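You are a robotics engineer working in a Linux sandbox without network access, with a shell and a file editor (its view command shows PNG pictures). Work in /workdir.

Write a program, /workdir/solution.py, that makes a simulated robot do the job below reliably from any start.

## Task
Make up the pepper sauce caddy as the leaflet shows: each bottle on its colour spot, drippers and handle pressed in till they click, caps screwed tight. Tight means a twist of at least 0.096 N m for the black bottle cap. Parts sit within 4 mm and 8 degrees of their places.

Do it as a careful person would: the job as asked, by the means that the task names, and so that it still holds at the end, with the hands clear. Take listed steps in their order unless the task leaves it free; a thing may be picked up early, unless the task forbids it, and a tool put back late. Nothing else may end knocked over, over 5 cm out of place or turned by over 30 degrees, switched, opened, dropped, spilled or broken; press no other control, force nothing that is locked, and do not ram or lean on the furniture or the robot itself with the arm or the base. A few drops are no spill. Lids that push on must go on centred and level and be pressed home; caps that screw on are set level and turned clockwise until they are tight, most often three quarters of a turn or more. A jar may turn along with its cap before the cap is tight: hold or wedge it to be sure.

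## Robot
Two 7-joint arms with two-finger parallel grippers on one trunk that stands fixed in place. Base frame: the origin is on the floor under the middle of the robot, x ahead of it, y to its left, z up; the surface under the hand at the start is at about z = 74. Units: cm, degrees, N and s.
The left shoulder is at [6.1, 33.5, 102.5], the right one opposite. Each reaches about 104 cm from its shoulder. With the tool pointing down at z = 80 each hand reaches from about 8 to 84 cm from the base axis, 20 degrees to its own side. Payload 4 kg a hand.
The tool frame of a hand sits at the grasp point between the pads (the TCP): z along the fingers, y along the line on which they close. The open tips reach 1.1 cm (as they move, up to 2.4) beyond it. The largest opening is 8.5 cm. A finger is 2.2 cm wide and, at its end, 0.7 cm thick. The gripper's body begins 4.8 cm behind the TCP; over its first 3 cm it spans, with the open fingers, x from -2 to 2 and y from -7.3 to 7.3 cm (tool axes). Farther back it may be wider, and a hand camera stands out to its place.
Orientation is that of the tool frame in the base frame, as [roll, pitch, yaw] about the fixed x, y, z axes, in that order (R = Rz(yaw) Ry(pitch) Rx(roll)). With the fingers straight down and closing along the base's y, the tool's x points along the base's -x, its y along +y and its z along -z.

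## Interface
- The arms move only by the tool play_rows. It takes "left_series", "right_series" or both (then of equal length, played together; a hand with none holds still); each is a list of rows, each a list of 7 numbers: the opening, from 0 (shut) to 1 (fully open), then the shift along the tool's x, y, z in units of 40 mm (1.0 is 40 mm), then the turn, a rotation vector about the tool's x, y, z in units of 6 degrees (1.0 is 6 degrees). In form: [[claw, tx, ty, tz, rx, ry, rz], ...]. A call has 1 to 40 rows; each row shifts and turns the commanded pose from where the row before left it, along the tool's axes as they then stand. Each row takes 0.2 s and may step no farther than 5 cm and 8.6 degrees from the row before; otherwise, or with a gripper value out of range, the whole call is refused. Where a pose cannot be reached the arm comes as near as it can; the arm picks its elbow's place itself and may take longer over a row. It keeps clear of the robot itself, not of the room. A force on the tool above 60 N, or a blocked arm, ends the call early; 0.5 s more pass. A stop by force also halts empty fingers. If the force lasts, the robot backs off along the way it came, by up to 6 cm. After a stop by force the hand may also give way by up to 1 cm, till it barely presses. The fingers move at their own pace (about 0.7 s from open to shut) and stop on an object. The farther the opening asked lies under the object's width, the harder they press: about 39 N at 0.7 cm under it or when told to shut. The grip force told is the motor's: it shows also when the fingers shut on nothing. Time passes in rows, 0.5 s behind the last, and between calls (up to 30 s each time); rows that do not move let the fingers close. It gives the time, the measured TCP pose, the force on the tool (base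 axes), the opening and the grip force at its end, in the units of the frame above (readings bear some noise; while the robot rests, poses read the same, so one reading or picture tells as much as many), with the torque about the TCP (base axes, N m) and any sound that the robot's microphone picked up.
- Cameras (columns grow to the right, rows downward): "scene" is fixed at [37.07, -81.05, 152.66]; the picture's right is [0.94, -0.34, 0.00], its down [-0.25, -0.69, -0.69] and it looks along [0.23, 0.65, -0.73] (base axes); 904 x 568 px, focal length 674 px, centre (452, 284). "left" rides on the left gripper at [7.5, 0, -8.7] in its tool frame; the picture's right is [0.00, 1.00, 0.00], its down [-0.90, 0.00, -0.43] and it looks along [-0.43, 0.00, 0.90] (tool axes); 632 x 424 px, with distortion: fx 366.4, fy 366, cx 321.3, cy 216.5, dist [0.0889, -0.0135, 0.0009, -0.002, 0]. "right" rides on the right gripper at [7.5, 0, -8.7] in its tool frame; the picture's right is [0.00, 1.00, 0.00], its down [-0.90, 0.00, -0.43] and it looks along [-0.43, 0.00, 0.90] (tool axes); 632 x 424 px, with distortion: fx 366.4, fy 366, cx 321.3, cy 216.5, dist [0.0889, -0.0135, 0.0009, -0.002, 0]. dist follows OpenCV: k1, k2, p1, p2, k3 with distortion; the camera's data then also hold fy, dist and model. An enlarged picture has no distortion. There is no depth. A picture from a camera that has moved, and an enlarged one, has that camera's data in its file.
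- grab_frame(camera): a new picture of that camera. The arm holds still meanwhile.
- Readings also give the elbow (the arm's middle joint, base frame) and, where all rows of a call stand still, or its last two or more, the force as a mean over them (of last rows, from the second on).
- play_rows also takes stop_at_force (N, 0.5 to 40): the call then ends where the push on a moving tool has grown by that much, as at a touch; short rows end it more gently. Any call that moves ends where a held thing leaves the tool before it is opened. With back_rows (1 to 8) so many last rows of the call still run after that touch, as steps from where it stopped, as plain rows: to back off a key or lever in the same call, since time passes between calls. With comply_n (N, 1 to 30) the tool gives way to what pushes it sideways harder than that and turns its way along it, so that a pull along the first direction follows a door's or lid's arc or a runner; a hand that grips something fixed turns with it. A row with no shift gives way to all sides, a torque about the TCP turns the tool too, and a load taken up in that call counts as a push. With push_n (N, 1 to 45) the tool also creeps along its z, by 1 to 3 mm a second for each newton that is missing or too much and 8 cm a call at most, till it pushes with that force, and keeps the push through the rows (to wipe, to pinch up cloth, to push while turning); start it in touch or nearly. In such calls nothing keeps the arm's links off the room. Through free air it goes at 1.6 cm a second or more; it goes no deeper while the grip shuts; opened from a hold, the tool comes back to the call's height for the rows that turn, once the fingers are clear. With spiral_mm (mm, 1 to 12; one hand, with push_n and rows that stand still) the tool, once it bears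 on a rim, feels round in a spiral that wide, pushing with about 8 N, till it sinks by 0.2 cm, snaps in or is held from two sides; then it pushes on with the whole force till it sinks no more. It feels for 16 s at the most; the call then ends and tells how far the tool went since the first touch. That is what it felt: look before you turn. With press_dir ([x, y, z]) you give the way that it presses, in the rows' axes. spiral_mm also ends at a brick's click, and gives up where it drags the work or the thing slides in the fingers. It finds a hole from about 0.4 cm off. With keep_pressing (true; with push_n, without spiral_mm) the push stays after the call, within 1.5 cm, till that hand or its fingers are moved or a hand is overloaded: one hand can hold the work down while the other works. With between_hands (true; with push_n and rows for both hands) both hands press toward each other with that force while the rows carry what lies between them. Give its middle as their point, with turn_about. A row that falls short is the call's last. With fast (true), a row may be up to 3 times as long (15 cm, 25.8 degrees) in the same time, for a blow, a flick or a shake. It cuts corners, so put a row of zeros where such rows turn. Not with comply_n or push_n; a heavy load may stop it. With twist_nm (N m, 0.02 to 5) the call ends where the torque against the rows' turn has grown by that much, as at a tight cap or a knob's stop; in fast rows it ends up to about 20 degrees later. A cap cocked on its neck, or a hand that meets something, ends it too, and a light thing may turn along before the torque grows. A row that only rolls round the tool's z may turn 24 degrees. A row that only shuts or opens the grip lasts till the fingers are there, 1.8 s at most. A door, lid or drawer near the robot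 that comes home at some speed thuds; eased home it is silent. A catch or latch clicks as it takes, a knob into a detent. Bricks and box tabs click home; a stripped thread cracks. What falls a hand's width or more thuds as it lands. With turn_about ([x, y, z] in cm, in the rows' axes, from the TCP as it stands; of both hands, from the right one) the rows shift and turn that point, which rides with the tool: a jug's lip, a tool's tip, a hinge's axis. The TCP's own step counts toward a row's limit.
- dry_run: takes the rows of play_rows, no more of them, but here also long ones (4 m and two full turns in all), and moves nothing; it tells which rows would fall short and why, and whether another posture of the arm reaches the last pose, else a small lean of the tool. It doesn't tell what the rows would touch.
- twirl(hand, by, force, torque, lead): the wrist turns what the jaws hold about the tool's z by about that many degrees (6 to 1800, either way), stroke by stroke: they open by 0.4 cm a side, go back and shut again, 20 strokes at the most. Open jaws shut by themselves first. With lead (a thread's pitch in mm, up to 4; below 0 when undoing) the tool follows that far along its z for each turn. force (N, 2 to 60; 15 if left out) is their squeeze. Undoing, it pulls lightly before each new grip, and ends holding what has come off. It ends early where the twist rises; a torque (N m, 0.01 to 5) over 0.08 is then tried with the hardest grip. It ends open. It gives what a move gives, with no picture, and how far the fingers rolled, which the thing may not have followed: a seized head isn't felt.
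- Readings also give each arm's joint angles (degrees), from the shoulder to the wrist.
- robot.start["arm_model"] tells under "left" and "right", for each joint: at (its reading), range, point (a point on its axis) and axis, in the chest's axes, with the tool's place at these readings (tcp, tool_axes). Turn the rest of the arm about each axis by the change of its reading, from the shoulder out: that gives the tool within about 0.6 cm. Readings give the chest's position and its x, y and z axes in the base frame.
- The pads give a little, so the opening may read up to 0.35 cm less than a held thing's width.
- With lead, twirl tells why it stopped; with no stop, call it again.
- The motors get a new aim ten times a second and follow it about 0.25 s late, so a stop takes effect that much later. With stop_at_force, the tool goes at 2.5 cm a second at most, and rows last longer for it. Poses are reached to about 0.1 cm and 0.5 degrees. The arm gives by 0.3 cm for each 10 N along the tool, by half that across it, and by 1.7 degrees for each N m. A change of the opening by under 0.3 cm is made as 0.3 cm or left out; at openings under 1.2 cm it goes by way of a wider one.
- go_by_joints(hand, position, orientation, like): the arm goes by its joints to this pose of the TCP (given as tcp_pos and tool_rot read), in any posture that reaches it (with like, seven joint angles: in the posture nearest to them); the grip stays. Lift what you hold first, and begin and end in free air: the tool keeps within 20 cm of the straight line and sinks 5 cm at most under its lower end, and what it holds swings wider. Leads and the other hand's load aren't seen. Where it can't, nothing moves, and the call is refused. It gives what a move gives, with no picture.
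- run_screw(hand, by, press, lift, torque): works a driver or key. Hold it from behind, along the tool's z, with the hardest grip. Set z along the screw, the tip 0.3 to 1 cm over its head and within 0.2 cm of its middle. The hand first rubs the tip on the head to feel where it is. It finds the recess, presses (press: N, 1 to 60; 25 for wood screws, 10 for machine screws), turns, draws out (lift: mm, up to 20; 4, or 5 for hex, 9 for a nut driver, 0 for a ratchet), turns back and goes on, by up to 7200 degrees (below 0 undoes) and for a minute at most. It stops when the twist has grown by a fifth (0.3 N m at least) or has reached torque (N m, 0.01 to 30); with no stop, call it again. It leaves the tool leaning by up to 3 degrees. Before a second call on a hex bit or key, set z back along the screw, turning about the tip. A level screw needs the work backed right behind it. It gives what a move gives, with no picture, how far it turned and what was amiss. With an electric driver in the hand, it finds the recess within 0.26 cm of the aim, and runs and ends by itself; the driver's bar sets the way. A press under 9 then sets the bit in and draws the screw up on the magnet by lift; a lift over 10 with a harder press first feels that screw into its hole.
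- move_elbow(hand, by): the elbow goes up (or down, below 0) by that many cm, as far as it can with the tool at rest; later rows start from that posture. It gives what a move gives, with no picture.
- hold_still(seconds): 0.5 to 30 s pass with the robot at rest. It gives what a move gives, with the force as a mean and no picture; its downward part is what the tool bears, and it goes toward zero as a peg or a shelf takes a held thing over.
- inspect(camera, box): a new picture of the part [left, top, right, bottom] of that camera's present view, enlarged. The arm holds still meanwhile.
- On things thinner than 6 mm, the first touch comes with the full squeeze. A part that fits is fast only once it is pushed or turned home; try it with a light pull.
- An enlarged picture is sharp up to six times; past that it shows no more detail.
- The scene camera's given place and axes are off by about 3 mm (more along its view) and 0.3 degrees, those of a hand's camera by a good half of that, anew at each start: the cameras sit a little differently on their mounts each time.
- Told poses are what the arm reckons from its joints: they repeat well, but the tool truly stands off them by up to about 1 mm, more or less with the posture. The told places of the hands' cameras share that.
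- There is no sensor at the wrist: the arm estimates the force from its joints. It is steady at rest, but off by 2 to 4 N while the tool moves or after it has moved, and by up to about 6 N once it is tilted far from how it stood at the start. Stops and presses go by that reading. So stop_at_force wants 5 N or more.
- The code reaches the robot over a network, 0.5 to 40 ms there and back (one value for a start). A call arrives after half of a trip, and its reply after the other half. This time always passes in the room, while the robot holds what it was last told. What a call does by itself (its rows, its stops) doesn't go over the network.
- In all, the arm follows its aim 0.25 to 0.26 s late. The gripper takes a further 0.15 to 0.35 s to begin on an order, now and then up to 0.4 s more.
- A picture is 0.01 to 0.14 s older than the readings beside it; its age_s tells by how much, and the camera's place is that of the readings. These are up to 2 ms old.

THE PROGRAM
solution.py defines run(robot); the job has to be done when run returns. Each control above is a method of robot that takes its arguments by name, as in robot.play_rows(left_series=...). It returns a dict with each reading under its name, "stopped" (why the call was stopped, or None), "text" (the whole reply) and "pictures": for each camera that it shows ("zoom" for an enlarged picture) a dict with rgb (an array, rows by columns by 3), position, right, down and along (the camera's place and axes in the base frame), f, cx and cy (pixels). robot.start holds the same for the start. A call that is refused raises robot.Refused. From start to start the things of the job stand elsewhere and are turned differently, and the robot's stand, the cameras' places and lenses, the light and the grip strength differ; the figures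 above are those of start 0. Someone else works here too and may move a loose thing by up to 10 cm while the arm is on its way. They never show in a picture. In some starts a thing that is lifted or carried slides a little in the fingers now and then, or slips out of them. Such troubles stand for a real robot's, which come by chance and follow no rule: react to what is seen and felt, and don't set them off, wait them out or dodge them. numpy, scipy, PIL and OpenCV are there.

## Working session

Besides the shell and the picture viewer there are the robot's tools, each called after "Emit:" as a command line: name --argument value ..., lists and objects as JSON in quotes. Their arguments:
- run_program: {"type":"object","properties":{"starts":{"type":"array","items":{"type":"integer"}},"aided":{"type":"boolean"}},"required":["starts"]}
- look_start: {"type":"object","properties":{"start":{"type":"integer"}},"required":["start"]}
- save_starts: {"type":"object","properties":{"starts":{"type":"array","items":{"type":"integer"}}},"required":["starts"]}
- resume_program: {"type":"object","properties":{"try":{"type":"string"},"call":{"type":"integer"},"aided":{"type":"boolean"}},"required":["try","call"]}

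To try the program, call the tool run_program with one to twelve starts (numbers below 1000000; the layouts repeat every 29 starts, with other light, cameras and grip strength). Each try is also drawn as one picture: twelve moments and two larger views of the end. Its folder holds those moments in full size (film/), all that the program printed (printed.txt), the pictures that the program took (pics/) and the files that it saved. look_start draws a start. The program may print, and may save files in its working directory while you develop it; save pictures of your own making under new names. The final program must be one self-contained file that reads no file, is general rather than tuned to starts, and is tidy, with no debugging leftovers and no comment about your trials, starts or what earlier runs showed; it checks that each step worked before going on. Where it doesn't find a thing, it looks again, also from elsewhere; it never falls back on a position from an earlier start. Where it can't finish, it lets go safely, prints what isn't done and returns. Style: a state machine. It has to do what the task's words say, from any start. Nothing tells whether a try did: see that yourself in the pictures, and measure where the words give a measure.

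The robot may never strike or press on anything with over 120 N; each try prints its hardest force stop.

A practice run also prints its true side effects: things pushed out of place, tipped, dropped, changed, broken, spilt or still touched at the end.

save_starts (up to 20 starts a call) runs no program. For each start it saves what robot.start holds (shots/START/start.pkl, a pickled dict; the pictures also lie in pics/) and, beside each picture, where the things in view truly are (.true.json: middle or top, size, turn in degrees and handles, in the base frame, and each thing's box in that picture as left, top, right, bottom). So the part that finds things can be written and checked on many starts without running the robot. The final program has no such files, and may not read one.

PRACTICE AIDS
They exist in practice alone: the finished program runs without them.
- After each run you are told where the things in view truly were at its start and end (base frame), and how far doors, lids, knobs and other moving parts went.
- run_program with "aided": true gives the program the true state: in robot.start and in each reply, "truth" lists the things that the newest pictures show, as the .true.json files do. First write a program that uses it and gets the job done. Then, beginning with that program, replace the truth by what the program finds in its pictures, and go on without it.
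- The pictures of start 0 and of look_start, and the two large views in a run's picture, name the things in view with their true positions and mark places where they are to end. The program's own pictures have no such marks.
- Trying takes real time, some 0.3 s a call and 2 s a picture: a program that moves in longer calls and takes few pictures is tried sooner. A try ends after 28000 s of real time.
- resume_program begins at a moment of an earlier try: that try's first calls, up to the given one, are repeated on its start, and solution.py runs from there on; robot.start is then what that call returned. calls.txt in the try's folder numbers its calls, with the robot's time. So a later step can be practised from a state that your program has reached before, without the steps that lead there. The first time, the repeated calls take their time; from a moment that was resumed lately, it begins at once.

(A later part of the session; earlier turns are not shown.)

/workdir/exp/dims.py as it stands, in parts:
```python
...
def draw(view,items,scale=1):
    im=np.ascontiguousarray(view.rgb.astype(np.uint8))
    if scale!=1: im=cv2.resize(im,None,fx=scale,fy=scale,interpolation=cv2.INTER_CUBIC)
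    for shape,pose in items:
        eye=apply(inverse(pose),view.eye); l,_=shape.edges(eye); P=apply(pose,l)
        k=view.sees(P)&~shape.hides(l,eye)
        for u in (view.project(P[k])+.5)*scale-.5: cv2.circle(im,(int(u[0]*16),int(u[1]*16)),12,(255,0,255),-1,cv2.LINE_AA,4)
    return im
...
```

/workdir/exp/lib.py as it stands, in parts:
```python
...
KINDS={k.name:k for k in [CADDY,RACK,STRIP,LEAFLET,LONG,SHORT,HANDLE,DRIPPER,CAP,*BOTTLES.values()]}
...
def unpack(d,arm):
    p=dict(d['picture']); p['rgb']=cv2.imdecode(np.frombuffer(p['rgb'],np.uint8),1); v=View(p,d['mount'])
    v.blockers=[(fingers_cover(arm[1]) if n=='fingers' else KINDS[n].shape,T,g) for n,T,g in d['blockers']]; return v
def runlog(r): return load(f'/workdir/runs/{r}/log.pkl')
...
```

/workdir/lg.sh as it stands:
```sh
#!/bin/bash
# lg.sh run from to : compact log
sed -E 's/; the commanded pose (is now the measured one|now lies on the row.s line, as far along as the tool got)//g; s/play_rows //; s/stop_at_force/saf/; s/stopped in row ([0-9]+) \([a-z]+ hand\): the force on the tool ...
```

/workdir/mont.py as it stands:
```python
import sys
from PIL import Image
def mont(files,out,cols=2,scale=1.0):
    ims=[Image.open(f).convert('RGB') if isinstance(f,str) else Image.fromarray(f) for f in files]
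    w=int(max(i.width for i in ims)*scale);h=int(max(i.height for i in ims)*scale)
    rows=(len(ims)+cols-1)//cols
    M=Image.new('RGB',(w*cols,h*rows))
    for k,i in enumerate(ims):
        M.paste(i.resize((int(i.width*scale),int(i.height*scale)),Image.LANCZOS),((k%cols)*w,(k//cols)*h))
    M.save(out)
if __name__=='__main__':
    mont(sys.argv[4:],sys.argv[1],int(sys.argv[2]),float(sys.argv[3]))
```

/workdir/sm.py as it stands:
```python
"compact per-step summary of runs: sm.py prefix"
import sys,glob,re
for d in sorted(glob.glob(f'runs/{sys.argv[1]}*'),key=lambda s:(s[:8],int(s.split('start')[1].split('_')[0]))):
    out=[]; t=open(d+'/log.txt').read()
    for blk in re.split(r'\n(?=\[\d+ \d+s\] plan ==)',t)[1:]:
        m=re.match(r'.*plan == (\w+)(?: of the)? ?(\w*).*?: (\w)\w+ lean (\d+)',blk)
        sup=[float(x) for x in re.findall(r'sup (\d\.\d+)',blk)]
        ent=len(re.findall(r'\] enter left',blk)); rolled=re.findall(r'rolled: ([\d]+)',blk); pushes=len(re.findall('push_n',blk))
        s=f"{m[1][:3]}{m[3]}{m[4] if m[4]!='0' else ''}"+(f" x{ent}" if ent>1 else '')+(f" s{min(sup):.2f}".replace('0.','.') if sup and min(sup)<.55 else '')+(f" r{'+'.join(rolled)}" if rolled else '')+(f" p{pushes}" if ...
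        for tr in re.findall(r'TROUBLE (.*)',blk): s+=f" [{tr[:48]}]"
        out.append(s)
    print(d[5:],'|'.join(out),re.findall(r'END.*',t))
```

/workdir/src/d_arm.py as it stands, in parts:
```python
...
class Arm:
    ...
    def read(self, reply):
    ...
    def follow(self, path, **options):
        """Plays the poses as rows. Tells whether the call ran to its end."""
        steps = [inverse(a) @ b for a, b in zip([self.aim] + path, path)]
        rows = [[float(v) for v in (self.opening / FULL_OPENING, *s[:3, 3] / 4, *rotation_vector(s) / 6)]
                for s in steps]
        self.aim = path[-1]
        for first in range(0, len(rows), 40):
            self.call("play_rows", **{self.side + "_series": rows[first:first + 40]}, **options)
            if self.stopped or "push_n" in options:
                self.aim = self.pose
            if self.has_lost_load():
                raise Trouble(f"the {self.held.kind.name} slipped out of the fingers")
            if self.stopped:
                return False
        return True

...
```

Emit:
run_program --starts '[0,1,2,3,4,5,6,7,8,10,12,14]' --aided true

```text
start 0: the program ran to its end; ended at 992 s after 428 calls; force stops 0; side effects: none; picture: runs/011_start0/film.png
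truly, at the start (base frame, cm): gift caddy middle [51.1, -21.5, 76.6], turned -168.0 degrees; long pale divider middle [73.3, 18.0, 76.6], turned -86.0 degrees; short dark divider middle [77.8, 18.3, 76.6], turned -86.0 degrees; red sauce bottle middle [52.6, 28.5, 79.6], turned -19.0 degrees; yellow sauce bottle middle [60.7, 28.6, 79.6], turned 17.0 degrees; green sauce bottle middle [58.2, 16.8, 79.6], turned -74.0 degrees; brown sauce bottle middle [63.6, -2.3, 79.6], turned 6.0 degrees; white dripper middle [79.2, -44.6, 75.0], turned 40.0 degrees; black bottle cap middle [74.2, -26.8, 75.6], turned 90.0 degrees; white dripper middle [65.8, -20.3, 75.0], turned -119.0 degrees; black bottle cap middle [58.2, -40.7, 75.6], turned 31.0 degrees; white dripper middle [76.8, -21.2, 75.0], turned -129.0 degrees; black bottle cap middle [58.8, -47.2, 75.6], turned -39.0 degrees; white dripper middle [59.1, -35.4, 75.0], turned -75.0 degrees; black bottle cap middle [71.0, -12.3, 75.6], turned 70.0 degrees; caddy handle middle [82.3, 18.6, 82.3], turned -86.0 degrees
truly, at the end (base frame, cm): gift caddy middle [42.4, -9.6, 76.6], turned -171.0 degrees; long pale divider middle [42.4, -9.6, 77.0], turned -171.0 degrees; short dark divider middle [42.4, -9.6, 77.0], turned -81.0 degrees; red sauce bottle middle [44.6, -6.5, 80.4], turned -86.0 degrees; yellow sauce bottle middle [39.4, -7.2, 80.4], turned -84.0 degrees; green sauce bottle middle [45.5, -11.7, 80.4], turned -83.0 degrees; brown sauce bottle middle [40.2, -12.5, 80.4], turned -82.0 degrees; black bottle cap middle [44.6, -6.5, 86.0], turned 80.0 degrees; black bottle cap middle [40.2, -12.5, 86.0], turned 73.0 degrees; black bottle cap middle [39.4, -7.2, 86.0], turned 32.0 degrees; black bottle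 cap middle [45.5, -11.7, 86.0], turned 83.0 degrees; caddy handle middle [42.4, -9.6, 82.8], turned -172.0 degrees; dripper rack middle [65.0, -37.0, 74.6], turned -90.0 degrees
Trouble: the brown bottle slipped out of the fingers
Trouble: the brown bottle slipped out of the fingers
Trouble: the left arm fell short by 1.1 cm and 1 degrees
Trouble: the handle is not where it was
Trouble: the handle is not where it was
Trouble: the handle is not where it was

start 1: the program ran to its end; ended at 935 s after 413 calls; force stops 0; side effects: none; picture: runs/011_start1/film.png
truly, at the start (base frame, cm): gift caddy middle [53.3, -12.7, 76.6], turned 180.0 degrees; long pale divider middle [63.3, 13.5, 76.6], turned -89.0 degrees; short dark divider middle [67.8, 13.6, 76.6], turned -89.0 degrees; red sauce bottle middle [54.7, 35.0, 79.6], turned -77.0 degrees; yellow sauce bottle middle [80.3, 8.3, 79.6], turned -142.0 degrees; green sauce bottle middle [78.3, 0.8, 79.6], turned -85.0 degrees; brown sauce bottle middle [53.6, 5.6, 79.6], turned -116.0 degrees; white dripper middle [60.2, -52.0, 75.0], turned 72.0 degrees; black bottle cap middle [77.3, -18.3, 75.6], turned 11.0 degrees; white dripper middle [72.2, -17.0, 75.0], turned 42.0 degrees; black bottle cap middle [54.7, -27.3, 75.6], turned 143.0 degrees; white dripper middle [84.7, -42.4, 75.0], turned -61.0 degrees; black bottle cap middle [67.5, -3.0, 75.6], turned 103.0 degrees; white dripper middle [72.0, -51.5, 75.0], turned -124.0 degrees; black bottle cap middle [78.4, -27.6, 75.6], turned 154.0 degrees; caddy handle middle [72.3, 13.7, 82.3], turned -89.0 degrees
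truly, at the end (base frame, cm): gift caddy middle [46.4, -5.8, 76.6], turned 179.0 degrees; long pale divider middle [46.3, -5.9, 77.0], turned -1.0 degrees; short dark divider middle [46.3, -5.8, 77.0], turned -91.0 degrees; red sauce bottle middle [49.0, -3.1, 80.4], turned -94.0 degrees; yellow sauce bottle middle [43.7, -3.0, 80.4], turned 87.0 degrees; green sauce bottle middle [48.9, -8.5, 80.4], turned 177.0 degrees; brown sauce bottle middle [43.6, -8.4, 80.4], turned -93.0 degrees; black bottle cap middle [43.7, -3.0, 86.0], turned 38.0 degrees; black bottle cap middle [43.6, -8.4, 86.0], turned 169.0 degrees; black bottle cap middle [48.9, -8.5, 86.0], turned 123.0 degrees; black bottle cap middle [49.0, -3.1, 86.0], turned 135.0 degrees; caddy handle middle [46.4, -5.8, 82.8], turned 179.0 degrees; dripper rack middle [70.0, -32.0, 74.6], turned -90.0 degrees; divider rack middle [67.7, 13.6, 75.2], turned -89.0 degrees
Trouble: the caddy is not where it was
Trouble: the left arm fell short by 1.2 cm and 1 degrees
Trouble: the handle is not where it was
Trouble: the handle is not where it was
Trouble: the handle is not where it was

start 2: the program ran to its end; ended at 92 s after 40 calls; force stops 0; side effects: sauce long is still touched; picture: runs/011_start2/film.png
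truly, at the start (base frame, cm): gift caddy middle [64.3, -8.7, 76.6], turned 179.0 degrees; long pale divider middle [63.3, 26.6, 76.6], turned -96.0 degrees; short dark divider middle [67.8, 26.2, 76.6], turned -96.0 degrees; red sauce bottle middle [69.5, 9.0, 79.6], turned -96.0 degrees; yellow sauce bottle middle [44.7, 8.3, 79.6], turned 136.0 degrees; green sauce bottle middle [54.7, 7.7, 79.6], turned 13.0 degrees; brown sauce bottle middle [55.7, 44.5, 79.6], turned -106.0 degrees; white dripper middle [69.9, 2.7, 75.0], turned 97.0 degrees; black bottle cap middle [58.3, -41.5, 75.6], turned -154.0 degrees; white dripper middle [38.4, -39.2, 75.0], turned 157.0 degrees; black bottle cap middle [52.6, 0.9, 75.6], turned -80.0 degrees; white dripper middle [77.0, -44.6, 75.0], turned 66.0 degrees; black bottle cap middle [54.0, -27.9, 75.6], turned -65.0 degrees; white dripper middle [51.9, -18.8, 75.0], turned -136.0 degrees; black bottle cap middle [46.5, -20.6, 75.6], turned 157.0 degrees; caddy handle middle [72.3, 25.7, 82.3], turned -96.0 degrees
truly, at the end (base frame, cm): gift caddy middle [42.0, -5.8, 76.6], turned 149.0 degrees; long pale divider middle [41.9, -5.7, 81.1], turned -31.0 degrees; short dark divider middle [67.8, 26.2, 76.6], turned -96.0 degrees; red sauce bottle middle [69.5, 9.0, 79.6], turned -96.0 degrees; yellow sauce bottle middle [44.7, 8.3, 79.6], turned 136.0 degrees; green sauce bottle middle [54.7, 7.7, 79.6], turned 13.0 degrees; brown sauce bottle middle [55.7, 44.5, 79.6], turned -106.0 degrees; white dripper middle [69.9, 2.7, 75.0], turned 97.0 degrees; black bottle cap middle [58.3, -41.5, 75.6], turned -154.0 degrees; white dripper middle [38.4, -39.2, 75.0], turned 157.0 degrees; black bottle cap middle [52.6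, 0.9, 75.6], turned -80.0 degrees; white dripper middle [77.0, -44.6, 75.0], turned 66.0 degrees; black bottle cap middle [54.0, -27.9, 75.6], turned -65.0 degrees; white dripper middle [51.9, -18.8, 75.0], turned -136.0 degrees; black bottle cap middle [46.5, -20.6, 75.6], turned 157.0 degrees; caddy handle middle [72.3, 25.7, 82.3], turned -96.0 degrees
Trouble: the left arm fell short by 0.2 cm and 1 degrees

start 3: the program ran to its end; ended at 935 s after 424 calls; force stops 0; side effects: none; picture: runs/011_start3/film.png
truly, at the start (base frame, cm): gift caddy middle [64.2, -2.0, 76.6], turned -115.0 degrees; long pale divider middle [56.7, 20.6, 76.6], turned -57.0 degrees; short dark divider middle [60.5, 23.0, 76.6], turned -57.0 degrees; red sauce bottle middle [39.9, 5.1, 79.6], turned 14.0 degrees; yellow sauce bottle middle [59.4, 44.5, 79.6], turned 40.0 degrees; green sauce bottle middle [52.2, -17.6, 79.6], turned 74.0 degrees; brown sauce bottle middle [31.2, 26.4, 79.6], turned -105.0 degrees; white dripper middle [59.9, -18.6, 75.0], turned 122.0 degrees; black bottle cap middle [46.2, -43.1, 75.6], turned 126.0 degrees; white dripper middle [51.5, -8.4, 75.0], turned -159.0 degrees; black bottle cap middle [72.2, -25.3, 75.6], turned -165.0 degrees; white dripper middle [73.5, -37.5, 75.0], turned 4.0 degrees; black bottle cap middle [74.3, -32.7, 75.6], turned -177.0 degrees; white dripper middle [74.6, -43.2, 75.0], turned -6.0 degrees; black bottle cap middle [58.5, -50.7, 75.6], turned 93.0 degrees; caddy handle middle [64.2, 25.5, 82.3], turned -57.0 degrees
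truly, at the end (base frame, cm): gift caddy middle [54.2, 2.1, 76.6], turned -175.0 degrees; long pale divider middle [54.2, 2.0, 77.0], turned 5.0 degrees; short dark divider middle [54.2, 2.1, 77.0], turned -85.0 degrees; red sauce bottle middle [56.6, 5.1, 80.4], turned 3.0 degrees; yellow sauce bottle middle [51.4, 4.6, 80.4], turned 3.0 degrees; green sauce bottle middle [57.1, -0.3, 80.4], turned 92.0 degrees; brown sauce bottle middle [51.9, -0.7, 80.4], turned -87.0 degrees; black bottle cap middle [56.6, 5.1, 86.0], turned 148.0 degrees; black bottle cap middle [51.9, -0.7, 86.0], turned -132.0 degrees; black bottle cap middle [57.1, -0.3, 86.0], turned -145.0 degrees; black bottle cap middle [51.4, 4.6, 86.0], turned 139.0 degrees; caddy handle middle [54.2, 2.1, 82.8], turned 5.0 degrees; dripper rack middle [60.0, -32.0, 74.6], turned -90.0 degrees; caddy leaflet middle [92.3, -8.6, 87.3], turned -102.0 degrees; divider rack middle [60.5, 23.1, 75.2], turned -57.0 degrees
Trouble: the left arm fell short by 1.1 cm and 1 degrees
Trouble: the handle is not where it was
Trouble: the handle is not where it was
Trouble: the handle is not where it was

start 4: the program ran to its end; ended at 917 s after 407 calls; force stops 0; side effects: none; picture: runs/011_start4/film.png
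truly, at the start (base frame, cm): gift caddy middle [53.1, 1.9, 76.6], turned -87.0 degrees; long pale divider middle [73.1, 31.4, 76.6], turned -104.0 degrees; short dark divider middle [77.5, 30.3, 76.6], turned -104.0 degrees; red sauce bottle middle [72.9, 15.2, 79.6], turned 12.0 degrees; yellow sauce bottle middle [46.7, 43.5, 79.6], turned 72.0 degrees; green sauce bottle middle [42.6, 23.8, 79.6], turned 12.0 degrees; brown sauce bottle middle [47.8, 32.1, 79.6], turned -72.0 degrees; white dripper middle [70.2, -3.4, 75.0], turned 0.0 degrees; black bottle cap middle [44.2, -11.3, 75.6], turned -117.0 degrees; white dripper middle [73.7, 7.0, 75.0], turned 119.0 degrees; black bottle cap middle [54.2, -11.5, 75.6], turned -21.0 degrees; white dripper middle [59.2, -11.6, 75.0], turned 27.0 degrees; black bottle cap middle [62.9, 6.2, 75.6], turned -107.0 degrees; white dripper middle [75.8, -3.4, 75.0], turned 121.0 degrees; black bottle cap middle [55.8, -33.5, 75.6], turned 36.0 degrees; caddy handle middle [81.8, 29.2, 82.3], turned -104.0 degrees
truly, at the end (base frame, cm): gift caddy middle [53.4, 1.8, 76.6], turned -88.0 degrees; long pale divider middle [53.5, 1.8, 77.0], turned 92.0 degrees; short dark divider middle [53.4, 1.7, 77.0], turned 2.0 degrees; red sauce bottle middle [50.7, 4.5, 80.4], turned -1.0 degrees; yellow sauce bottle middle [51.1, -0.9, 80.4], turned 1.0 degrees; green sauce bottle middle [56.1, 4.6, 80.4], turned 1.0 degrees; brown sauce bottle middle [56.3, -0.7, 80.4], turned -89.0 degrees; black bottle cap middle [56.1, 4.6, 86.0], turned -101.0 degrees; black bottle cap middle [56.3, -0.7, 86.0], turned -18.0 degrees; black bottle cap middle [51.1, -0.9, 86.0], turned -120.0 degrees; black bottle cap middle [50.7, 4.5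, 86.0], turned 78.0 degrees; caddy handle middle [53.4, 1.8, 82.8], turned -88.0 degrees; dripper rack middle [65.0, -22.0, 74.6], turned -90.0 degrees; caddy leaflet middle [96.2, -5.5, 87.3], turned -83.0 degrees
Trouble: the cap is not where it was
Trouble: the left arm fell short by 1.2 cm and 1 degrees
Trouble: the handle is not where it was
Trouble: the handle is not where it was
Trouble: the handle is not where it was

start 5: the program ran to its end; ended at 891 s after 381 calls; force stops 0; side effects: none; picture: runs/011_start5/film.png
truly, at the start (base frame, cm): gift caddy middle [73.4, -7.3, 76.6], turned -178.0 degrees; long pale divider middle [74.9, 23.2, 76.6], turned -78.0 degrees; short dark divider middle [79.3, 24.1, 76.6], turned -78.0 degrees; red sauce bottle middle [66.7, 8.4, 79.6], turned -124.0 degrees; yellow sauce bottle middle [60.5, 25.6, 79.6], turned -34.0 degrees; green sauce bottle middle [60.3, -1.5, 79.6], turned 13.0 degrees; brown sauce bottle middle [50.0, 6.2, 79.6], turned 170.0 degrees; white dripper middle [53.7, -5.7, 75.0], turned 89.0 degrees; black bottle cap middle [55.9, -26.8, 75.6], turned 10.0 degrees; white dripper middle [63.9, -18.4, 75.0], turned -59.0 degrees; black bottle cap middle [44.5, -38.6, 75.6], turned 124.0 degrees; white dripper middle [50.6, -35.4, 75.0], turned 14.0 degrees; black bottle cap middle [69.0, -18.1, 75.6], turned 138.0 degrees; white dripper middle [75.1, -31.3, 75.0], turned 58.0 degrees; black bottle cap middle [78.1, -45.0, 75.6], turned -32.0 degrees; caddy handle middle [83.7, 25.0, 82.3], turned -78.0 degrees
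truly, at the end (base frame, cm): gift caddy middle [44.2, -8.1, 76.6], turned 92.0 degrees; long pale divider middle [44.2, -8.1, 77.0], turned -88.0 degrees; short dark divider middle [44.2, -8.0, 77.0], turned 2.0 degrees; red sauce bottle middle [47.1, -10.5, 80.4], turned -179.0 degrees; yellow sauce bottle middle [46.9, -5.2, 80.4], turned -89.0 degrees; green sauce bottle middle [41.6, -10.7, 80.4], turned 0.0 degrees; brown sauce bottle middle [41.5, -5.4, 80.4], turned -178.0 degrees; black bottle cap middle [41.5, -5.4, 86.0], turned 43.0 degrees; black bottle cap middle [46.9, -5.2, 86.0], turned 171.0 degrees; black bottle cap middle [41.6, -10.7, 86.0], turned 159.0 degrees; black bottle cap middle [47.1, -10.4, 86.0], turned -23.0 degrees; caddy handle middle [44.2, -8.1, 82.8], turned -88.0 degrees; dripper rack middle [65.0, -32.0, 74.6], turned -90.0 degrees
Trouble: the left arm fell short by 0.9 cm and 1 degrees
Trouble: the handle is not where it was
Trouble: the handle is not where it was
Trouble: the handle is not where it was

start 6: the program ran to its end; ended at 936 s after 430 calls; force stops 0; side effects: none; picture: runs/011_start6/film.png
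truly, at the start (base frame, cm): gift caddy middle [52.5, -10.8, 76.6], turned -177.0 degrees; long pale divider middle [64.5, 27.6, 76.6], turned -118.0 degrees; short dark divider middle [68.4, 25.5, 76.6], turned -118.0 degrees; red sauce bottle middle [50.4, 17.6, 79.6], turned 7.0 degrees; yellow sauce bottle middle [65.4, 3.2, 79.6], turned -70.0 degrees; green sauce bottle middle [87.1, 16.9, 79.6], turned -128.0 degrees; brown sauce bottle middle [51.7, 25.1, 79.6], turned 102.0 degrees; white dripper middle [76.7, -9.9, 75.0], turned 86.0 degrees; black bottle cap middle [56.6, -37.7, 75.6], turned 14.0 degrees; white dripper middle [59.1, -20.5, 75.0], turned 21.0 degrees; black bottle cap middle [60.0, -45.5, 75.6], turned -100.0 degrees; white dripper middle [74.3, -4.8, 75.0], turned 91.0 degrees; black bottle cap middle [66.1, -9.4, 75.6], turned -92.0 degrees; white dripper middle [56.2, -31.2, 75.0], turned -71.0 degrees; black bottle cap middle [43.3, -42.9, 75.6], turned -43.0 degrees; caddy handle middle [72.4, 23.4, 82.3], turned -118.0 degrees
truly, at the end (base frame, cm): gift caddy middle [46.4, -6.0, 76.6], turned -177.0 degrees; long pale divider middle [46.3, -6.0, 77.0], turned -177.0 degrees; short dark divider middle [46.3, -6.0, 77.0], turned 93.0 degrees; red sauce bottle middle [49.0, -3.1, 80.4], turned 0.0 degrees; yellow sauce bottle middle [43.6, -3.4, 80.4], turned -89.0 degrees; green sauce bottle middle [49.0, -8.5, 80.4], turned -89.0 degrees; brown sauce bottle middle [43.9, -8.7, 80.4], turned 91.0 degrees; black bottle cap middle [49.0, -8.5, 86.0], turned 53.0 degrees; black bottle cap middle [43.6, -3.4, 86.0], turned -55.0 degrees; black bottle cap middle [43.9, -8.7, 86.0], turned -76.0 degrees; black bottle cap middle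 [49.0, -3.1, 86.0], turned 14.0 degrees; caddy handle middle [46.4, -6.0, 82.8], turned -178.0 degrees; dripper rack middle [65.0, -32.0, 74.6], turned -90.0 degrees
Trouble: the yellow bottle slipped out of the fingers
Trouble: the left arm fell short by 1.2 cm and 1 degrees
Trouble: the handle is not where it was
Trouble: the handle is not where it was
Trouble: the handle is not where it was

start 7: the program ran to its end; ended at 913 s after 386 calls; force stops 0; side effects: none; picture: runs/011_start7/film.png
truly, at the start (base frame, cm): gift caddy middle [48.1, 5.1, 76.6], turned -55.0 degrees; long pale divider middle [53.9, 29.6, 76.6], turned -99.0 degrees; short dark divider middle [58.3, 28.9, 76.6], turned -99.0 degrees; red sauce bottle middle [76.4, 11.2, 79.6], turned -98.0 degrees; yellow sauce bottle middle [81.3, 23.3, 79.6], turned 150.0 degrees; green sauce bottle middle [43.3, 21.4, 79.6], turned 6.0 degrees; brown sauce bottle middle [69.5, -8.5, 79.6], turned -72.0 degrees; white dripper middle [39.4, -33.5, 75.0], turned -119.0 degrees; black bottle cap middle [41.8, -9.7, 75.6], turned -105.0 degrees; white dripper middle [67.5, -23.9, 75.0], turned -117.0 degrees; black bottle cap middle [73.0, -15.8, 75.6], turned 79.0 degrees; white dripper middle [38.1, -26.4, 75.0], turned -46.0 degrees; black bottle cap middle [62.5, 0.6, 75.6], turned 27.0 degrees; white dripper middle [44.1, -37.5, 75.0], turned 167.0 degrees; black bottle cap middle [70.4, -1.8, 75.6], turned -161.0 degrees; caddy handle middle [62.8, 28.3, 82.3], turned -99.0 degrees
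truly, at the end (base frame, cm): gift caddy middle [48.5, 5.4, 76.6], turned -55.0 degrees; long pale divider middle [48.5, 5.4, 77.0], turned 125.0 degrees; short dark divider middle [48.5, 5.3, 77.0], turned -145.0 degrees; red sauce bottle middle [44.8, 6.1, 80.4], turned -58.0 degrees; yellow sauce bottle middle [47.8, 1.7, 80.4], turned 124.0 degrees; green sauce bottle middle [49.2, 9.1, 80.4], turned 31.0 degrees; brown sauce bottle middle [52.2, 4.7, 80.4], turned -58.0 degrees; black bottle cap middle [49.2, 9.1, 86.0], turned -74.0 degrees; black bottle cap middle [47.8, 1.7, 86.0], turned 98.0 degrees; black bottle cap middle [52.2, 4.7, 86.0], turned 46.0 degrees; black bottle cap middle [44.8, 6.1, 86.0], turned -158.0 degrees; caddy handle middle [48.5, 5.4, 82.8], turned 125.0 degrees; dripper rack middle [60.0, -27.0, 74.6], turned -90.0 degrees; divider rack middle [58.4, 28.9, 75.2], turned -98.0 degrees; caddy leaflet middle [88.3, -16.8, 87.3], turned -96.0 degrees
Trouble: the left arm fell short by 0.7 cm and 0 degrees
Trouble: the handle is not where it was
Trouble: the handle is not where it was
Trouble: the handle is not where it was

start 8: the program ran to its end; ended at 205 s after 105 calls; force stops 0; side effects: none; picture: runs/011_start8/film.png
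truly, at the start (base frame, cm): gift caddy middle [65.7, -4.6, 76.6], turned -42.0 degrees; long pale divider middle [67.1, 22.1, 76.6], turned -86.0 degrees; short dark divider middle [71.6, 22.4, 76.6], turned -86.0 degrees; red sauce bottle middle [55.7, 37.2, 79.6], turned 97.0 degrees; yellow sauce bottle middle [41.7, 24.5, 79.6], turned 87.0 degrees; green sauce bottle middle [49.5, 6.8, 79.6], turned 161.0 degrees; brown sauce bottle middle [44.1, -2.8, 79.6], turned -78.0 degrees; white dripper middle [43.7, -43.1, 75.0], turned 115.0 degrees; black bottle cap middle [41.3, -22.0, 75.6], turned -106.0 degrees; white dripper middle [66.9, -18.7, 75.0], turned 165.0 degrees; black bottle cap middle [49.5, -9.8, 75.6], turned 176.0 degrees; white dripper middle [65.9, -32.8, 75.0], turned -136.0 degrees; black bottle cap middle [70.1, -37.6, 75.6], turned 94.0 degrees; white dripper middle [73.4, -20.1, 75.0], turned 67.0 degrees; black bottle cap middle [57.3, -18.8, 75.6], turned 87.0 degrees; caddy handle middle [76.1, 22.8, 82.3], turned -86.0 degrees
truly, at the end (base frame, cm): gift caddy middle [36.1, 12.3, 76.6], turned -12.0 degrees; long pale divider middle [36.2, 12.2, 77.0], turned 168.0 degrees; short dark divider middle [36.1, 12.2, 77.0], turned -102.0 degrees; red sauce bottle middle [55.7, 37.2, 79.6], turned 97.0 degrees; yellow sauce bottle middle [41.7, 24.5, 79.6], turned 87.0 degrees; green sauce bottle middle [49.5, 6.8, 79.6], turned 161.0 degrees; brown sauce bottle middle [52.0, -1.3, 76.1], turned -78.0 degrees; white dripper middle [43.7, -43.1, 75.0], turned 115.0 degrees; black bottle cap middle [41.3, -22.0, 75.6], turned -106.0 degrees; white dripper middle [66.9, -18.7, 75.0], turned 165.0 degrees; black bottle cap middle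 [49.5, -9.8, 75.6], turned 176.0 degrees; white dripper middle [65.9, -32.8, 75.0], turned -136.0 degrees; black bottle cap middle [70.1, -37.6, 75.6], turned 94.0 degrees; black bottle cap middle [57.3, -18.8, 75.6], turned 87.0 degrees; caddy handle middle [76.2, 22.8, 82.3], turned -86.0 degrees; dripper rack middle [60.0, -32.0, 74.6], turned -90.0 degrees
Trouble: the brown bottle slipped out of the fingers
Trouble: the brown bottle is not where it was
Trouble: the brown bottle is not where it was
Trouble: the brown bottle is not where it was

start 10: the program ran to its end; ended at 899 s after 389 calls; force stops 0; side effects: none; picture: runs/011_start10/film.png
truly, at the start (base frame, cm): gift caddy middle [44.9, 9.4, 76.6], turned -57.0 degrees; long pale divider middle [73.8, 21.2, 76.6], turned -91.0 degrees; short dark divider middle [78.3, 21.1, 76.6], turned -91.0 degrees; red sauce bottle middle [75.8, 36.4, 79.6], turned 165.0 degrees; yellow sauce bottle middle [53.1, 44.1, 79.6], turned 138.0 degrees; green sauce bottle middle [38.9, 41.4, 79.6], turned -163.0 degrees; brown sauce bottle middle [61.2, 29.8, 79.6], turned -1.0 degrees; white dripper middle [51.8, -28.7, 75.0], turned -180.0 degrees; black bottle cap middle [51.4, -20.4, 75.6], turned 37.0 degrees; white dripper middle [72.1, -26.9, 75.0], turned -2.0 degrees; black bottle cap middle [46.0, -6.9, 75.6], turned -77.0 degrees; white dripper middle [67.3, 13.9, 75.0], turned 137.0 degrees; black bottle cap middle [41.2, -13.0, 75.6], turned 64.0 degrees; white dripper middle [59.1, -3.8, 75.0], turned -120.0 degrees; black bottle cap middle [69.9, -19.3, 75.6], turned 79.0 degrees; caddy handle middle [82.8, 20.9, 82.3], turned -91.0 degrees
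truly, at the end (base frame, cm): gift caddy middle [45.1, 9.4, 76.6], turned -58.0 degrees; long pale divider middle [45.1, 9.4, 77.0], turned 122.0 degrees; short dark divider middle [45.1, 9.4, 77.0], turned -148.0 degrees; red sauce bottle middle [41.4, 10.2, 80.4], turned 123.0 degrees; yellow sauce bottle middle [44.3, 5.9, 80.4], turned 122.0 degrees; green sauce bottle middle [45.9, 13.1, 80.4], turned 118.0 degrees; brown sauce bottle middle [48.8, 8.7, 80.4], turned -58.0 degrees; black bottle cap middle [45.9, 13.1, 86.0], turned 71.0 degrees; black bottle cap middle [48.8, 8.7, 86.0], turned -68.0 degrees; black bottle cap middle [44.3, 5.9, 86.0], turned 82.0 degrees; black bottle cap middle [41.4, 10.2, 86.0], turned 122.0 degrees; caddy handle middle [45.1, 9.4, 82.8], turned -58.0 degrees; dripper rack middle [60.0, -22.0, 74.6], turned -90.0 degrees; divider rack middle [78.4, 21.1, 75.2], turned -92.0 degrees
Trouble: the red bottle slipped out of the fingers
Trouble: the left arm fell short by 0.7 cm and 1 degrees
Trouble: the handle is not where it was
Trouble: the handle is not where it was
Trouble: the handle is not where it was

start 12: the program ran to its end; ended at 934 s after 410 calls; force stops 0; side effects: none; picture: runs/011_start12/film.png
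truly, at the start (base frame, cm): gift caddy middle [48.6, -7.2, 76.6], turned -132.0 degrees; long pale divider middle [60.6, 17.9, 76.6], turned -94.0 degrees; short dark divider middle [65.1, 17.7, 76.6], turned -94.0 degrees; red sauce bottle middle [80.3, 23.2, 79.6], turned -151.0 degrees; yellow sauce bottle middle [38.9, 40.7, 79.6], turned 104.0 degrees; green sauce bottle middle [70.0, 35.2, 79.6], turned -7.0 degrees; brown sauce bottle middle [56.5, 41.9, 79.6], turned 34.0 degrees; white dripper middle [52.6, 6.9, 75.0], turned -6.0 degrees; black bottle cap middle [52.2, -51.5, 75.6], turned 162.0 degrees; white dripper middle [54.3, -28.9, 75.0], turned -4.0 degrees; black bottle cap middle [68.2, -10.2, 75.6], turned -172.0 degrees; white dripper middle [71.4, -19.8, 75.0], turned 169.0 degrees; black bottle cap middle [70.2, -42.2, 75.6], turned 39.0 degrees; white dripper middle [69.2, -15.0, 75.0], turned -70.0 degrees; black bottle cap middle [44.5, -23.2, 75.6], turned -95.0 degrees; caddy handle middle [69.6, 17.4, 82.3], turned -94.0 degrees
truly, at the end (base frame, cm): gift caddy middle [48.9, -7.1, 76.6], turned -133.0 degrees; long pale divider middle [48.9, -7.1, 77.0], turned -133.0 degrees; short dark divider middle [48.9, -7.1, 77.0], turned 137.0 degrees; red sauce bottle middle [48.7, -3.2, 80.4], turned 134.0 degrees; yellow sauce bottle middle [45.1, -7.1, 80.4], turned 44.0 degrees; green sauce bottle middle [52.7, -6.8, 80.4], turned -44.0 degrees; brown sauce bottle middle [49.1, -10.8, 80.4], turned -45.0 degrees; black bottle cap middle [48.7, -3.2, 86.0], turned 175.0 degrees; black bottle cap middle [49.1, -10.8, 86.0], turned -172.0 degrees; black bottle cap middle [45.1, -7.1, 86.0], turned 67.0 degrees; black bottle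 cap middle [52.7, -6.8, 86.0], turned -79.0 degrees; caddy handle middle [48.9, -7.1, 82.8], turned -133.0 degrees; dripper rack middle [60.0, -32.0, 74.6], turned -90.0 degrees; divider rack middle [65.1, 17.7, 75.2], turned -94.0 degrees; caddy leaflet middle [93.2, -5.5, 87.3], turned -101.0 degrees
Trouble: the left arm fell short by 1.2 cm and 1 degrees
Trouble: the handle is not where it was
Trouble: the handle is not where it was
Trouble: the handle is not where it was

start 14: the program ran to its end; ended at 895 s after 389 calls; force stops 0; side effects: none; picture: runs/011_start14/film.png
truly, at the start (base frame, cm): gift caddy middle [43.2, 5.7, 76.6], turned 9.0 degrees; long pale divider middle [55.9, 26.5, 76.6], turned -78.0 degrees; short dark divider middle [60.3, 27.5, 76.6], turned -78.0 degrees; red sauce bottle middle [41.9, 39.4, 79.6], turned -22.0 degrees; yellow sauce bottle middle [79.0, 38.6, 79.6], turned 129.0 degrees; green sauce bottle middle [43.7, 25.4, 79.6], turned -172.0 degrees; brown sauce bottle middle [45.2, 49.5, 79.6], turned -156.0 degrees; white dripper middle [75.1, -6.9, 75.0], turned -38.0 degrees; black bottle cap middle [58.1, 3.6, 75.6], turned 101.0 degrees; white dripper middle [56.9, -9.5, 75.0], turned 20.0 degrees; black bottle cap middle [65.0, -35.7, 75.6], turned 0.0 degrees; white dripper middle [65.1, -24.4, 75.0], turned -153.0 degrees; black bottle cap middle [39.7, -8.8, 75.6], turned -31.0 degrees; white dripper middle [54.3, -29.8, 75.0], turned 72.0 degrees; black bottle cap middle [48.7, -10.4, 75.6], turned 20.0 degrees; caddy handle middle [64.7, 28.4, 82.3], turned -78.0 degrees
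truly, at the end (base frame, cm): gift caddy middle [43.4, 5.7, 76.6], turned 9.0 degrees; long pale divider middle [43.4, 5.8, 77.0], turned -171.0 degrees; short dark divider middle [43.5, 5.7, 77.0], turned -81.0 degrees; red sauce bottle middle [41.1, 2.8, 80.4], turned -83.0 degrees; yellow sauce bottle middle [46.5, 3.6, 80.4], turned 6.0 degrees; green sauce bottle middle [40.4, 8.0, 80.4], turned -174.0 degrees; brown sauce bottle middle [45.7, 8.8, 80.4], turned -175.0 degrees; black bottle cap middle [45.7, 8.8, 86.0], turned 107.0 degrees; black bottle cap middle [41.1, 2.8, 86.0], turned 29.0 degrees; black bottle cap middle [46.5, 3.6, 86.0], turned -6.0 degrees; black bottle cap middle [40.4, 8.0, 86.0], turned 42.0 degrees; caddy handle middle [64.9, 28.5, 82.4], turned -78.0 degrees; divider rack middle [60.2, 27.5, 75.2], turned -78.0 degrees; caddy leaflet middle [94.7, 4.5, 87.3], turned -86.0 degrees; dripper rack middle [60.0, -22.0, 74.6], turned -90.0 degrees
Trouble: the left arm fell short by 0.3 cm and 0 degrees
Trouble: the handle slipped out of the fingers
Trouble: the handle is not where it was
Trouble: the handle is not where it was
Trouble: the handle is not where it was
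```

```bash
cd /workdir && python3 sm.py 011 | cut -c1-520; echo; grep -n "== handle" runs/011_start3/log.txt; n=$(grep -n "== handle" runs/011_start3/log.txt | cut -d: -f1); ./lg.sh 011_start3 $n $((n+26)) 220
```

```text
011_start0 cadl|lonl|shol|brol12 [the brown bottle slipped out of the fingers]|brol12 [the brown bottle slipped out of the fingers]|brol12|grel|yell|redl|drir|drir|drir10|drir10|capr r692 p2|capr r672 p2|capr r703 p2|capr r700+3 p4|hanl20 [the left arm fell short by 1.1 cm and 1 degrees] [the handle is not where it was] [the handle is not where it was] [the handle is not where it was] ['END real 2193 left 1']
011_start1 cadl|lonl|shol|brol|grel24|yell24|redl|drir|drir|drir|drir20 s.35 [the caddy is not where it was]|capr r694 p2|capr r716 p2|capr10 r693 p2|capr10 r699 p2|hanl20 [the left arm fell short by 1.2 cm and 1 degrees] [the handle is not where it was] [the handle is not where it was] [the handle is not where it was] ['END real 1844 left 1']
011_start2 cadl|lonl [the left arm fell short by 0.2 cm and 1 degrees] ['END real 232 left 15']
011_start3 cadl|lonl|shol|brol12|grel12|yell|redl|dril|dril10|drir|drir10|capr r692 p2|capr x4 r689 p2|capr r686 p2|capr r705 p2|hanl23 [the left arm fell short by 1.1 cm and 1 degrees] [the handle is not where it was] [the handle is not where it was] [the handle is not where it was] ['END real 1990 left 1']
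011_start4 lonl|shol x2|brol|grel|yell x2|redl12|dril|dril10|dril10|dril20|capl r702 p2|capl r673 p2|capl r689 p2|capr s.10 [the cap is not where it was]|capr r699 p2|hanl20 [the left arm fell short by 1.2 cm and 1 degrees] [the handle is not where it was] [the handle is not where it was] [the handle is not where it was] ['END real 2021 left 1']
011_start5 cadl15|lonl10|shol|brol|grel|yell|redl|dril10|drir|drir|drir|capr r696 p2|capr r700 p2|capr r702 p2|capr10 r700 p2|hanl20 [the left arm fell short by 0.9 cm and 1 degrees] [the handle is not where it was] [the handle is not where it was] [the handle is not where it was] ['END real 1753 left 1']
011_start6 cadl|lonl x4|shol10|brol|grel24|yell [the yellow bottle slipped out of the fingers]|yell|redl|drir|drir|drir10|drir10|capr r693 p2|capr r709 p2|capr r713 p2|capr r719 p2|hanl20 [the left arm fell short by 1.2 cm and 1 degrees] [the handle is not where it was] [the handle is not where it was] [the handle is not where it was] ['END real 2042 left 1']
011_start7 lonl|shol20|bror12|grer|yell12|redl12|dril|drir|drir10|drir10|capr r687 p2|capr r684 p2|capr r704 p2|capr10 r700 p2|hanl20 [the left arm fell short by 0.7 cm and 0 degrees] [the handle is not where it was] [the handle is not where it was] [the handle is not where it was] ['END real 1768 left 1']
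011_start8 cadr|lonl10|shol10|brol [the brown bottle slipped out of the fingers] [the brown bottle is not where it was] [the brown bottle is not where it was] [the brown bottle is not where it was] ['END real 418 left 13']
011_start10 lonl|shol|brol|grel|yell|redl12 [the red bottle slipped out of the fingers]|redl12|dril|dril|drir|drir|capr r703 p2|capr r706 p2|capr r693 p2|capr r709 p2|hanl20 [the left arm fell short by 0.7 cm and 1 degrees] [the handle is not where it was] [the handle is not where it was] [the handle is not where it was] ['END real 1879 left 1']
011_start12 lonl|shor10|brol|grel|yell|redl12|dril|drir s.35|drir|drir|capr r702 p2|capr r672 p2|capr x3 r712 p2|capr r672 p2|hanl20 [the left arm fell short by 1.2 cm and 1 degrees] [the handle is not where it was] [the handle is not where it was] [the handle is not where it was] ['END real 1844 left 1']
011_start14 lonl|shol10 x3|brol|grel|yell12 [the left arm fell short by 0.3 cm and 0 degrees]|yell12|redl|dril|drir|drir|drir10|capr r692 p2|capr r696 p2|capr x2 r693 p2|capr r706 p2|hanl20 [the handle slipped out of the fingers] [the handle is not where it was] [the handle is not where it was] [the handle is not where it was] ['END real 1823 left 1']

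167:[364 832s] plan == handle: left lean 23 at [64.32 25.48]
[364 832s] plan == handle: left lean 23 at [64.32 25.48]
[368 844s] #67 see handle sup 0.76 [-0.06 0.35 0.04 0.75 0 0.41] true caddy han d[-0.28 -0.22 -0.04] yaw-1 tilt0
[372 851s] take w 1.76 F [-2.9 0.5 -3.2]
[378 856s] #68 load handle sup 0.65 [0.08 0.15 0.25 -1.7 -0.33 1.54] true caddy han d[-0.13 0.13 -0.04] yaw0 tilt2
[379 856s] #69 see caddy sup 0.87 [0.16 0.24 0.02 0 0 -0.28] true gift cadd d[-0.07 -0.16 -0.04] yaw-0 tilt0
[381 861s] #70 load handle sup 0.69 [0.02 -0.05 -0.07 0.03 0.05 0.09] true caddy han d[-0.03 -0.08 0.02] yaw-0 tilt0
[382 861s] #71 see caddy sup 0.85 [-0.01 0 0 0 0 0.05] true gift cadd d[-0.05 -0.16 -0.04] yaw-0 tilt0
[390 868s] #72 load handle sup 0.69 [0 0.02 -0.02 0.16 0.04 0.06] true caddy han d[-0.01 -0.07 -0.1 ] yaw-1 tilt1
[390 868s] enter left [-0.05 -0.09 1.86 -0.18 0.2 0.24] misses 0
[391 872s] lower left [0.04 -0.12 0.07 -0.16 -0.1 0.24] misses 0
[397 880s] {'saf': 8} off [0.01 -0.08 0.51] F [-1.5 1.4 1.2] T [-0.01 -0.25 0.19] w 0.0 | STOP8 | 
[398 882s] {'push_n': 42.0} off [-0.02 0 -0.18] F [-11.9 6.7 41.6] T [0.21 0.23 -0.01] w 0.0 heard: snap
[400 884s] TROUBLE the left arm fell short by 1.1 cm and 1 degrees
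[408 902s] TROUBLE the handle is not where it was
[416 918s] TROUBLE the handle is not where it was
[424 935s] TROUBLE the handle is not where it was
[424 935s] END real 1990 left 1
```

```bash
cd /workdir && for s in 0 6 8 10 14; do echo "-- $s"; grep -n -B3 -A1 "slipped" runs/011_start$s/log.txt | sed -E 's/\[ +/[/g; s/ +/ /g; s/play_rows //' | cut -c1-300; done; sed -n 397,402p runs/011_start3/calls.txt | cut -c1-250
```

```text
-- 0
27-[68 134s] plan == brown bottle: left lean 12 at [63.46 -2.21]
28-[70 137s] #13 see brown bottle sup 0.74 [-0.02 0.01 -0.06 0. 0. 0.2 ] true brown sau d[0.17 -0.1 0.06] yaw0 tilt0
29-[74 144s] {} off [0.03 -0.04 -0.16] F [-1.8 -0.2 -0.6] T [-0.07 -0.39 -0.14] w 1.4 | stopped in row 5 (left hand): the held thing left the tool; the commanded pose is now the measured one | 
30:[74 144s] TROUBLE the brown bottle slipped out of the fingers
31-[82 160s] search found brown bottle at [63.58 -2.24 74. ] lean 0 true brown sau d[0.12 0.04 0. ] yaw0 tilt0
32-[82 160s] plan == brown bottle: left lean 12 at [63.58 -2.24]
33-[84 163s] #14 see brown bottle sup 0.61 [-0.02 -0.03 -0.07 0. 0. 0.75] true brown sau d[0.14 0.06 0.07] yaw-0 tilt0
34-[88 170s] {} off [0.02 0.03 0.03] F [-1.9 -0.6 1.4] T [0.2 -0.36 -0.07] w 1.43 | stopped in row 5 (left hand): the held thing left the tool; the commanded pose is now the measured one | 
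35:[88 170s] TROUBLE the brown bottle slipped out of the fingers
36-[96 190s] search found brown bottle at [63.51 -2.22 74. ] lean 0 true brown sau d[0.09 0.02 0. ] yaw0 tilt0
-- 6
57-[138 215s] plan == yellow bottle: left lean 0 at [65.34 3.17]
58-[140 218s] #30 see yellow bottle sup 0.68 [0.01 0.02 0.03 0. -0. 0.65] true yellow sa d[0.06 0.02 -0.03] yaw1 tilt0
59-[144 225s] {} off [-0. -0.11 -0.17] F [-1.1 0.2 0.4] T [-0.2 -0.17 -0.1 ] w 1.4 | stopped in row 5 (left hand): the held thing left the tool; the commanded pose is now the measured one | 
60:[144 225s] TROUBLE the yellow bottle slipped out of the fingers
61-[152 243s] search found yellow bottle at [65.39 3.09 74. ] lean 0 true yellow sa d[0.01 0.01 0. ] yaw0 tilt0
-- 8
28-[75 146s] #13 see brown bottle sup 0.64 [-0.04 -0. -0.11 0. -0. 1.15] true brown sau d[-0. 0.02 0.11] yaw0 tilt0
29-[80 153s] take w 2.2 F [-0.3 0.1 -0.8]
30-[81 154s] {} off [4.83 -17.18 4.27] F [-0.2 1.7 1.5] T [-0.09 -0.04 0.19] w 1.4 | stopped in row 4 (left hand): the held thing left the tool; the commanded pose is now the measured one | 
31:[81 154s] TROUBLE the brown bottle slipped out of the fingers
32-[89 171s] TROUBLE the brown bottle is not where it was
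-- 10
51-[119 208s] plan == red bottle: left lean 12 at [75.71 36.6 ]
52-[121 213s] #26 see red bottle sup 0.75 [-0.06 -0.04 0.04 -0. 0. -0.75] true red sauce d[0.07 -0.13 -0.04] yaw-1 tilt0
53-[126 220s] {} off [-0.13 0. 0.04] F [-3. 0.7 -1.2] T [0.06 -0.58 0.09] w 1.28 | stopped in row 5 (left hand): the held thing left the tool; the commanded pose is now the measured one | 
54:[126 220s] TROUBLE the red bottle slipped out of the fingers
55-[134 236s] search found red bottle at [75.82 36.89 74. ] lean 0 true red sauce d[0.08 -0.19 0. ] yaw-0 tilt0
-- 14
168-[358 825s] plan == handle: left lean 20 at [64.65 28.4 ]
169-[361 837s] #68 see handle sup 0.79 [0.18 -0.05 -0.11 -0.22 -0. -0.12] true caddy han d[0.06 0.18 0.11] yaw0 tilt0
170-[365 844s] {} off [-0.14 0.09 -0.11] F [0.9 -0.8 0.5] T [0.03 -0.06 0. ] w 1.04 | stopped in row 5 (left hand): the held thing left the tool; the commanded pose is now the measured one | 
171:[365 844s] TROUBLE the handle slipped out of the fingers
172-[373 861s] TROUBLE the handle is not where it was
397 879.9 s play_rows
398 881.8 s play_rows
399 882.7 s play_rows
400 883.6 s play_rows
401 884.7 s play_rows
402 886.2 s play_rows
```

```bash
cd /workdir && ./lg.sh 011_start2 1 40 250; echo; grep -n -B6 "fell short by 0.3" runs/011_start14/log.txt | cut -c1-220; grep -n -B8 -A3 "caddy is not" runs/011_start1/log.txt | cut -c1-200; ls runs/011_start0 runs/011_start0/film; head -5 runs/011_start0/calls.txt
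```

```text
[16 36s] survey 
[16 36s] plan == caddy: left lean 0 at [64.3 -8.62]
[18 57s] #0 see caddy sup 0.85 [0.1 -0.16 -0.07 0 0 0.11] true gift cadd d[-0.09 0.08 0.07] yaw0 tilt0
[22 64s] take w 1.0 F [0.4 -0.1 -4.5]
[24 68s] #1 load caddy sup 0.85 [-0.08 0.04 -0.05 0.27 0.32 -0.2 ] true gift cadd d[-0.14 0.09 -0.06] yaw-0 tilt0
[26 72s] {'saf': 9} off [0.13 0.09 0.4 ] F [1.3 1. -4. ] T [0.01 0.23 -0.15] w 1.0 | STOP10 | 
[26 72s] lower left [0.08 0.14 0 -0.03 0.08 0.2 ] misses 0
[29 74s] #2 see caddy sup 0.86 [0.1 0.15 -0.04 -0.02 -0.19 0.18] true gift cadd d[-0.07 0.13 0.04] yaw0 tilt0
[29 74s] plan == long divider: left lean 0 at [63.29 26.65]
[31 78s] #3 see long divider sup 0.84 [0.13 0.01 0.02 -0.73 0 0.49] true long pale d[0.02 0.08 -0.02] yaw-1 tilt0
[35 85s] take w 0.81 F [1.5 0.5 -4. ]
[37 90s] #4 load long divider sup 0.60 [0. 0.06 0.01 0.15 -6.78 -0.48] true long pale d[-0.1 0.09 -0.73] yaw-1 tilt0
[38 90s] #5 see caddy sup 0.85 [0.09 0.16 -0.01 0 0 0.17] true gift cadd d[-0.06 0.11 0.01] yaw0 tilt0
[40 92s] TROUBLE the left arm fell short by 0.2 cm and 1 degrees
[40 92s] END real 232 left 15

42-[103 176s]    #21 load green bottle sup 0.75 [ 0.06  0.11 -0.02 -0.48  0.55 -0.15] true green sau d[ 0.17  0.16 -0.03] yaw-0 tilt0
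43-[104 176s]    #22 see caddy sup 0.87 [-0.01  0.02 -0.02 -0.    0.    0.03] true gift cadd d[0.11 0.13 0.03] yaw-0 tilt0
44-[111 184s] enter left [ 0.05 -0.08  3.61 -0.18  0.19 -0.24] misses 0
45-[112 188s] lower left [ 0.   -0.05 -0.01 -0.13  0.28 -0.23] misses 0
46-[115 191s]    #23 see green bottle sup 0.72 [-0.02 -0.01  0.01  0.08  0.19 -0.1 ] true green sau d[0.12 0.1  0.02] yaw0 tilt0
47-[115 191s] plan == yellow bottle: left lean 12 at [79.04 38.52]
48:[117 196s] TROUBLE the left arm fell short by 0.3 cm and 0 degrees
92-[217 360s] press left [ 0.11 -0.01  0.01 -0.1  -0.16  0.13] misses 0
93-[221 365s]    #44 see dripper sup 0.78 [-0.02 -0.02 -0.   -0.03 -0.09  0.  ] true white dri d[-0.3   0.17  0.02] yaw-35 tilt0
94-[221 365s] plan == dripper of the red bottle: right lean 20 at [ 84.91 -42.68]
95-[223 370s]    #45 see dripper sup 0.85 [-0.07  0.   -0.   -0.   -0.    0.  ] true white dri d[-0.14  0.28  0.  ] yaw29 tilt0
96-[227 377s] take w 2.09 F [2.  1.  0.7]
97-[229 383s]    #46 load dripper sup 0.78 [-0.01  0.13 -0.08  0.12  0.12  0.  ] true white dri d[-0.15  0.19  0.01] yaw28 tilt1
98-[230 383s]    #47 see red bottle sup 0.35 [ 0.24 -0.01  0.01 -0.    0.   -0.08] true red sauce d[ 0.02  0.09 -0.  ] yaw-0 tilt0
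99-[231 383s]    #48 see red bottle sup 0.39 [ 0.46 -0.71 -0.01 -0.    0.    0.01] true red sauce d[-0.19  0.79  0.01] yaw-1 tilt0
100:[231 383s] TROUBLE the caddy is not where it was
101-[237 397s] search found caddy at [46.37 -6.03 74.  ] lean 0 true gift cadd d[-0.17  0.13  0.  ] yaw1 tilt0
102-[239 401s]    #49 load dripper sup 0.75 [-0.01  0.01  0.01  0.12 -0.05 -0.  ] true white dri d[-0.17  0.18 -0.06] yaw28 tilt1
103-[240 401s]    #50 see red bottle sup 0.79 [ 0.07 -0.02  0.01 -0.   -0.   -0.44] true red sauce d[-0.16  0.18 -0.01] yaw0 tilt0
runs/011_start0:
calls.txt
film
film.png
log.pkl
log.txt
pics
printed.txt
solution.py

runs/011_start0/film:
00_0s.png
01_28s.png
02_81s.png
03_107s.png
04_141s.png
05_179s.png
06_255s.png
07_321s.png
08_397s.png
09_534s.png
10_850s.png
11_992s.png
1 2.6 s play_rows
2 2.7 s grab_frame
3 7.8 s play_rows
4 7.8 s grab_frame
5 12.4 s play_rows
```

```bash
cd /workdir && grep -n "sup 0.35" -B2 -A3 runs/011_start12/log.txt | cut -c1-170; cat > tmp/v.py <<'EOF'
exec(open('/workdir/exp/lib.py').read())
ims=[]
for r,i in [('011_start2',4),('011_start1',47),('011_start1',50),('011_start12',int(sys.argv[1]))]:
    L=runlog(r); f=L['fits'][i]; v=unpack(f['view'],f['arm']); ims.append(draw(v,[(KINDS[f['kind']].shape,f['after'])]))
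mont(ims,'tmp/a.png',2,.8)
EOF
python3 tmp/v.py $(grep "sup 0.35" runs/011_start12/log.txt | sed -E 's/.*#([0-9]+).*/\1/')
```

```text
67-[170 310s] take w 2.07 F [ 0.5  0.5 -1.7]
68-[172 314s]    #33 load dripper sup 0.79 [ 0.06  0.04 -0.02  0.05  0.69  0.  ] true white dri d[-0.11 -0.15 -0.01] yaw20 tilt0
69:[173 314s]    #34 see green bottle sup 0.35 [ 0.06  0.27  0.08 -0.   -0.   -0.41] true green sau d[-0.01  0.1  -0.16] yaw0 tilt0
70-[174 314s]    #35 see green bottle sup 0.77 [ 0.32  0.4  -0.06  0.    0.   -0.97] true green sau d[-0.08 -0.18 -0.02] yaw1 tilt0
71-[177 319s] enter left [-0.01  0.01  0.1   0.12  0.22  0.24] misses 0
72-[178 320s] lower left [ 0.11  0.03  0.09  0.11 -0.01  0.24] misses 0
```

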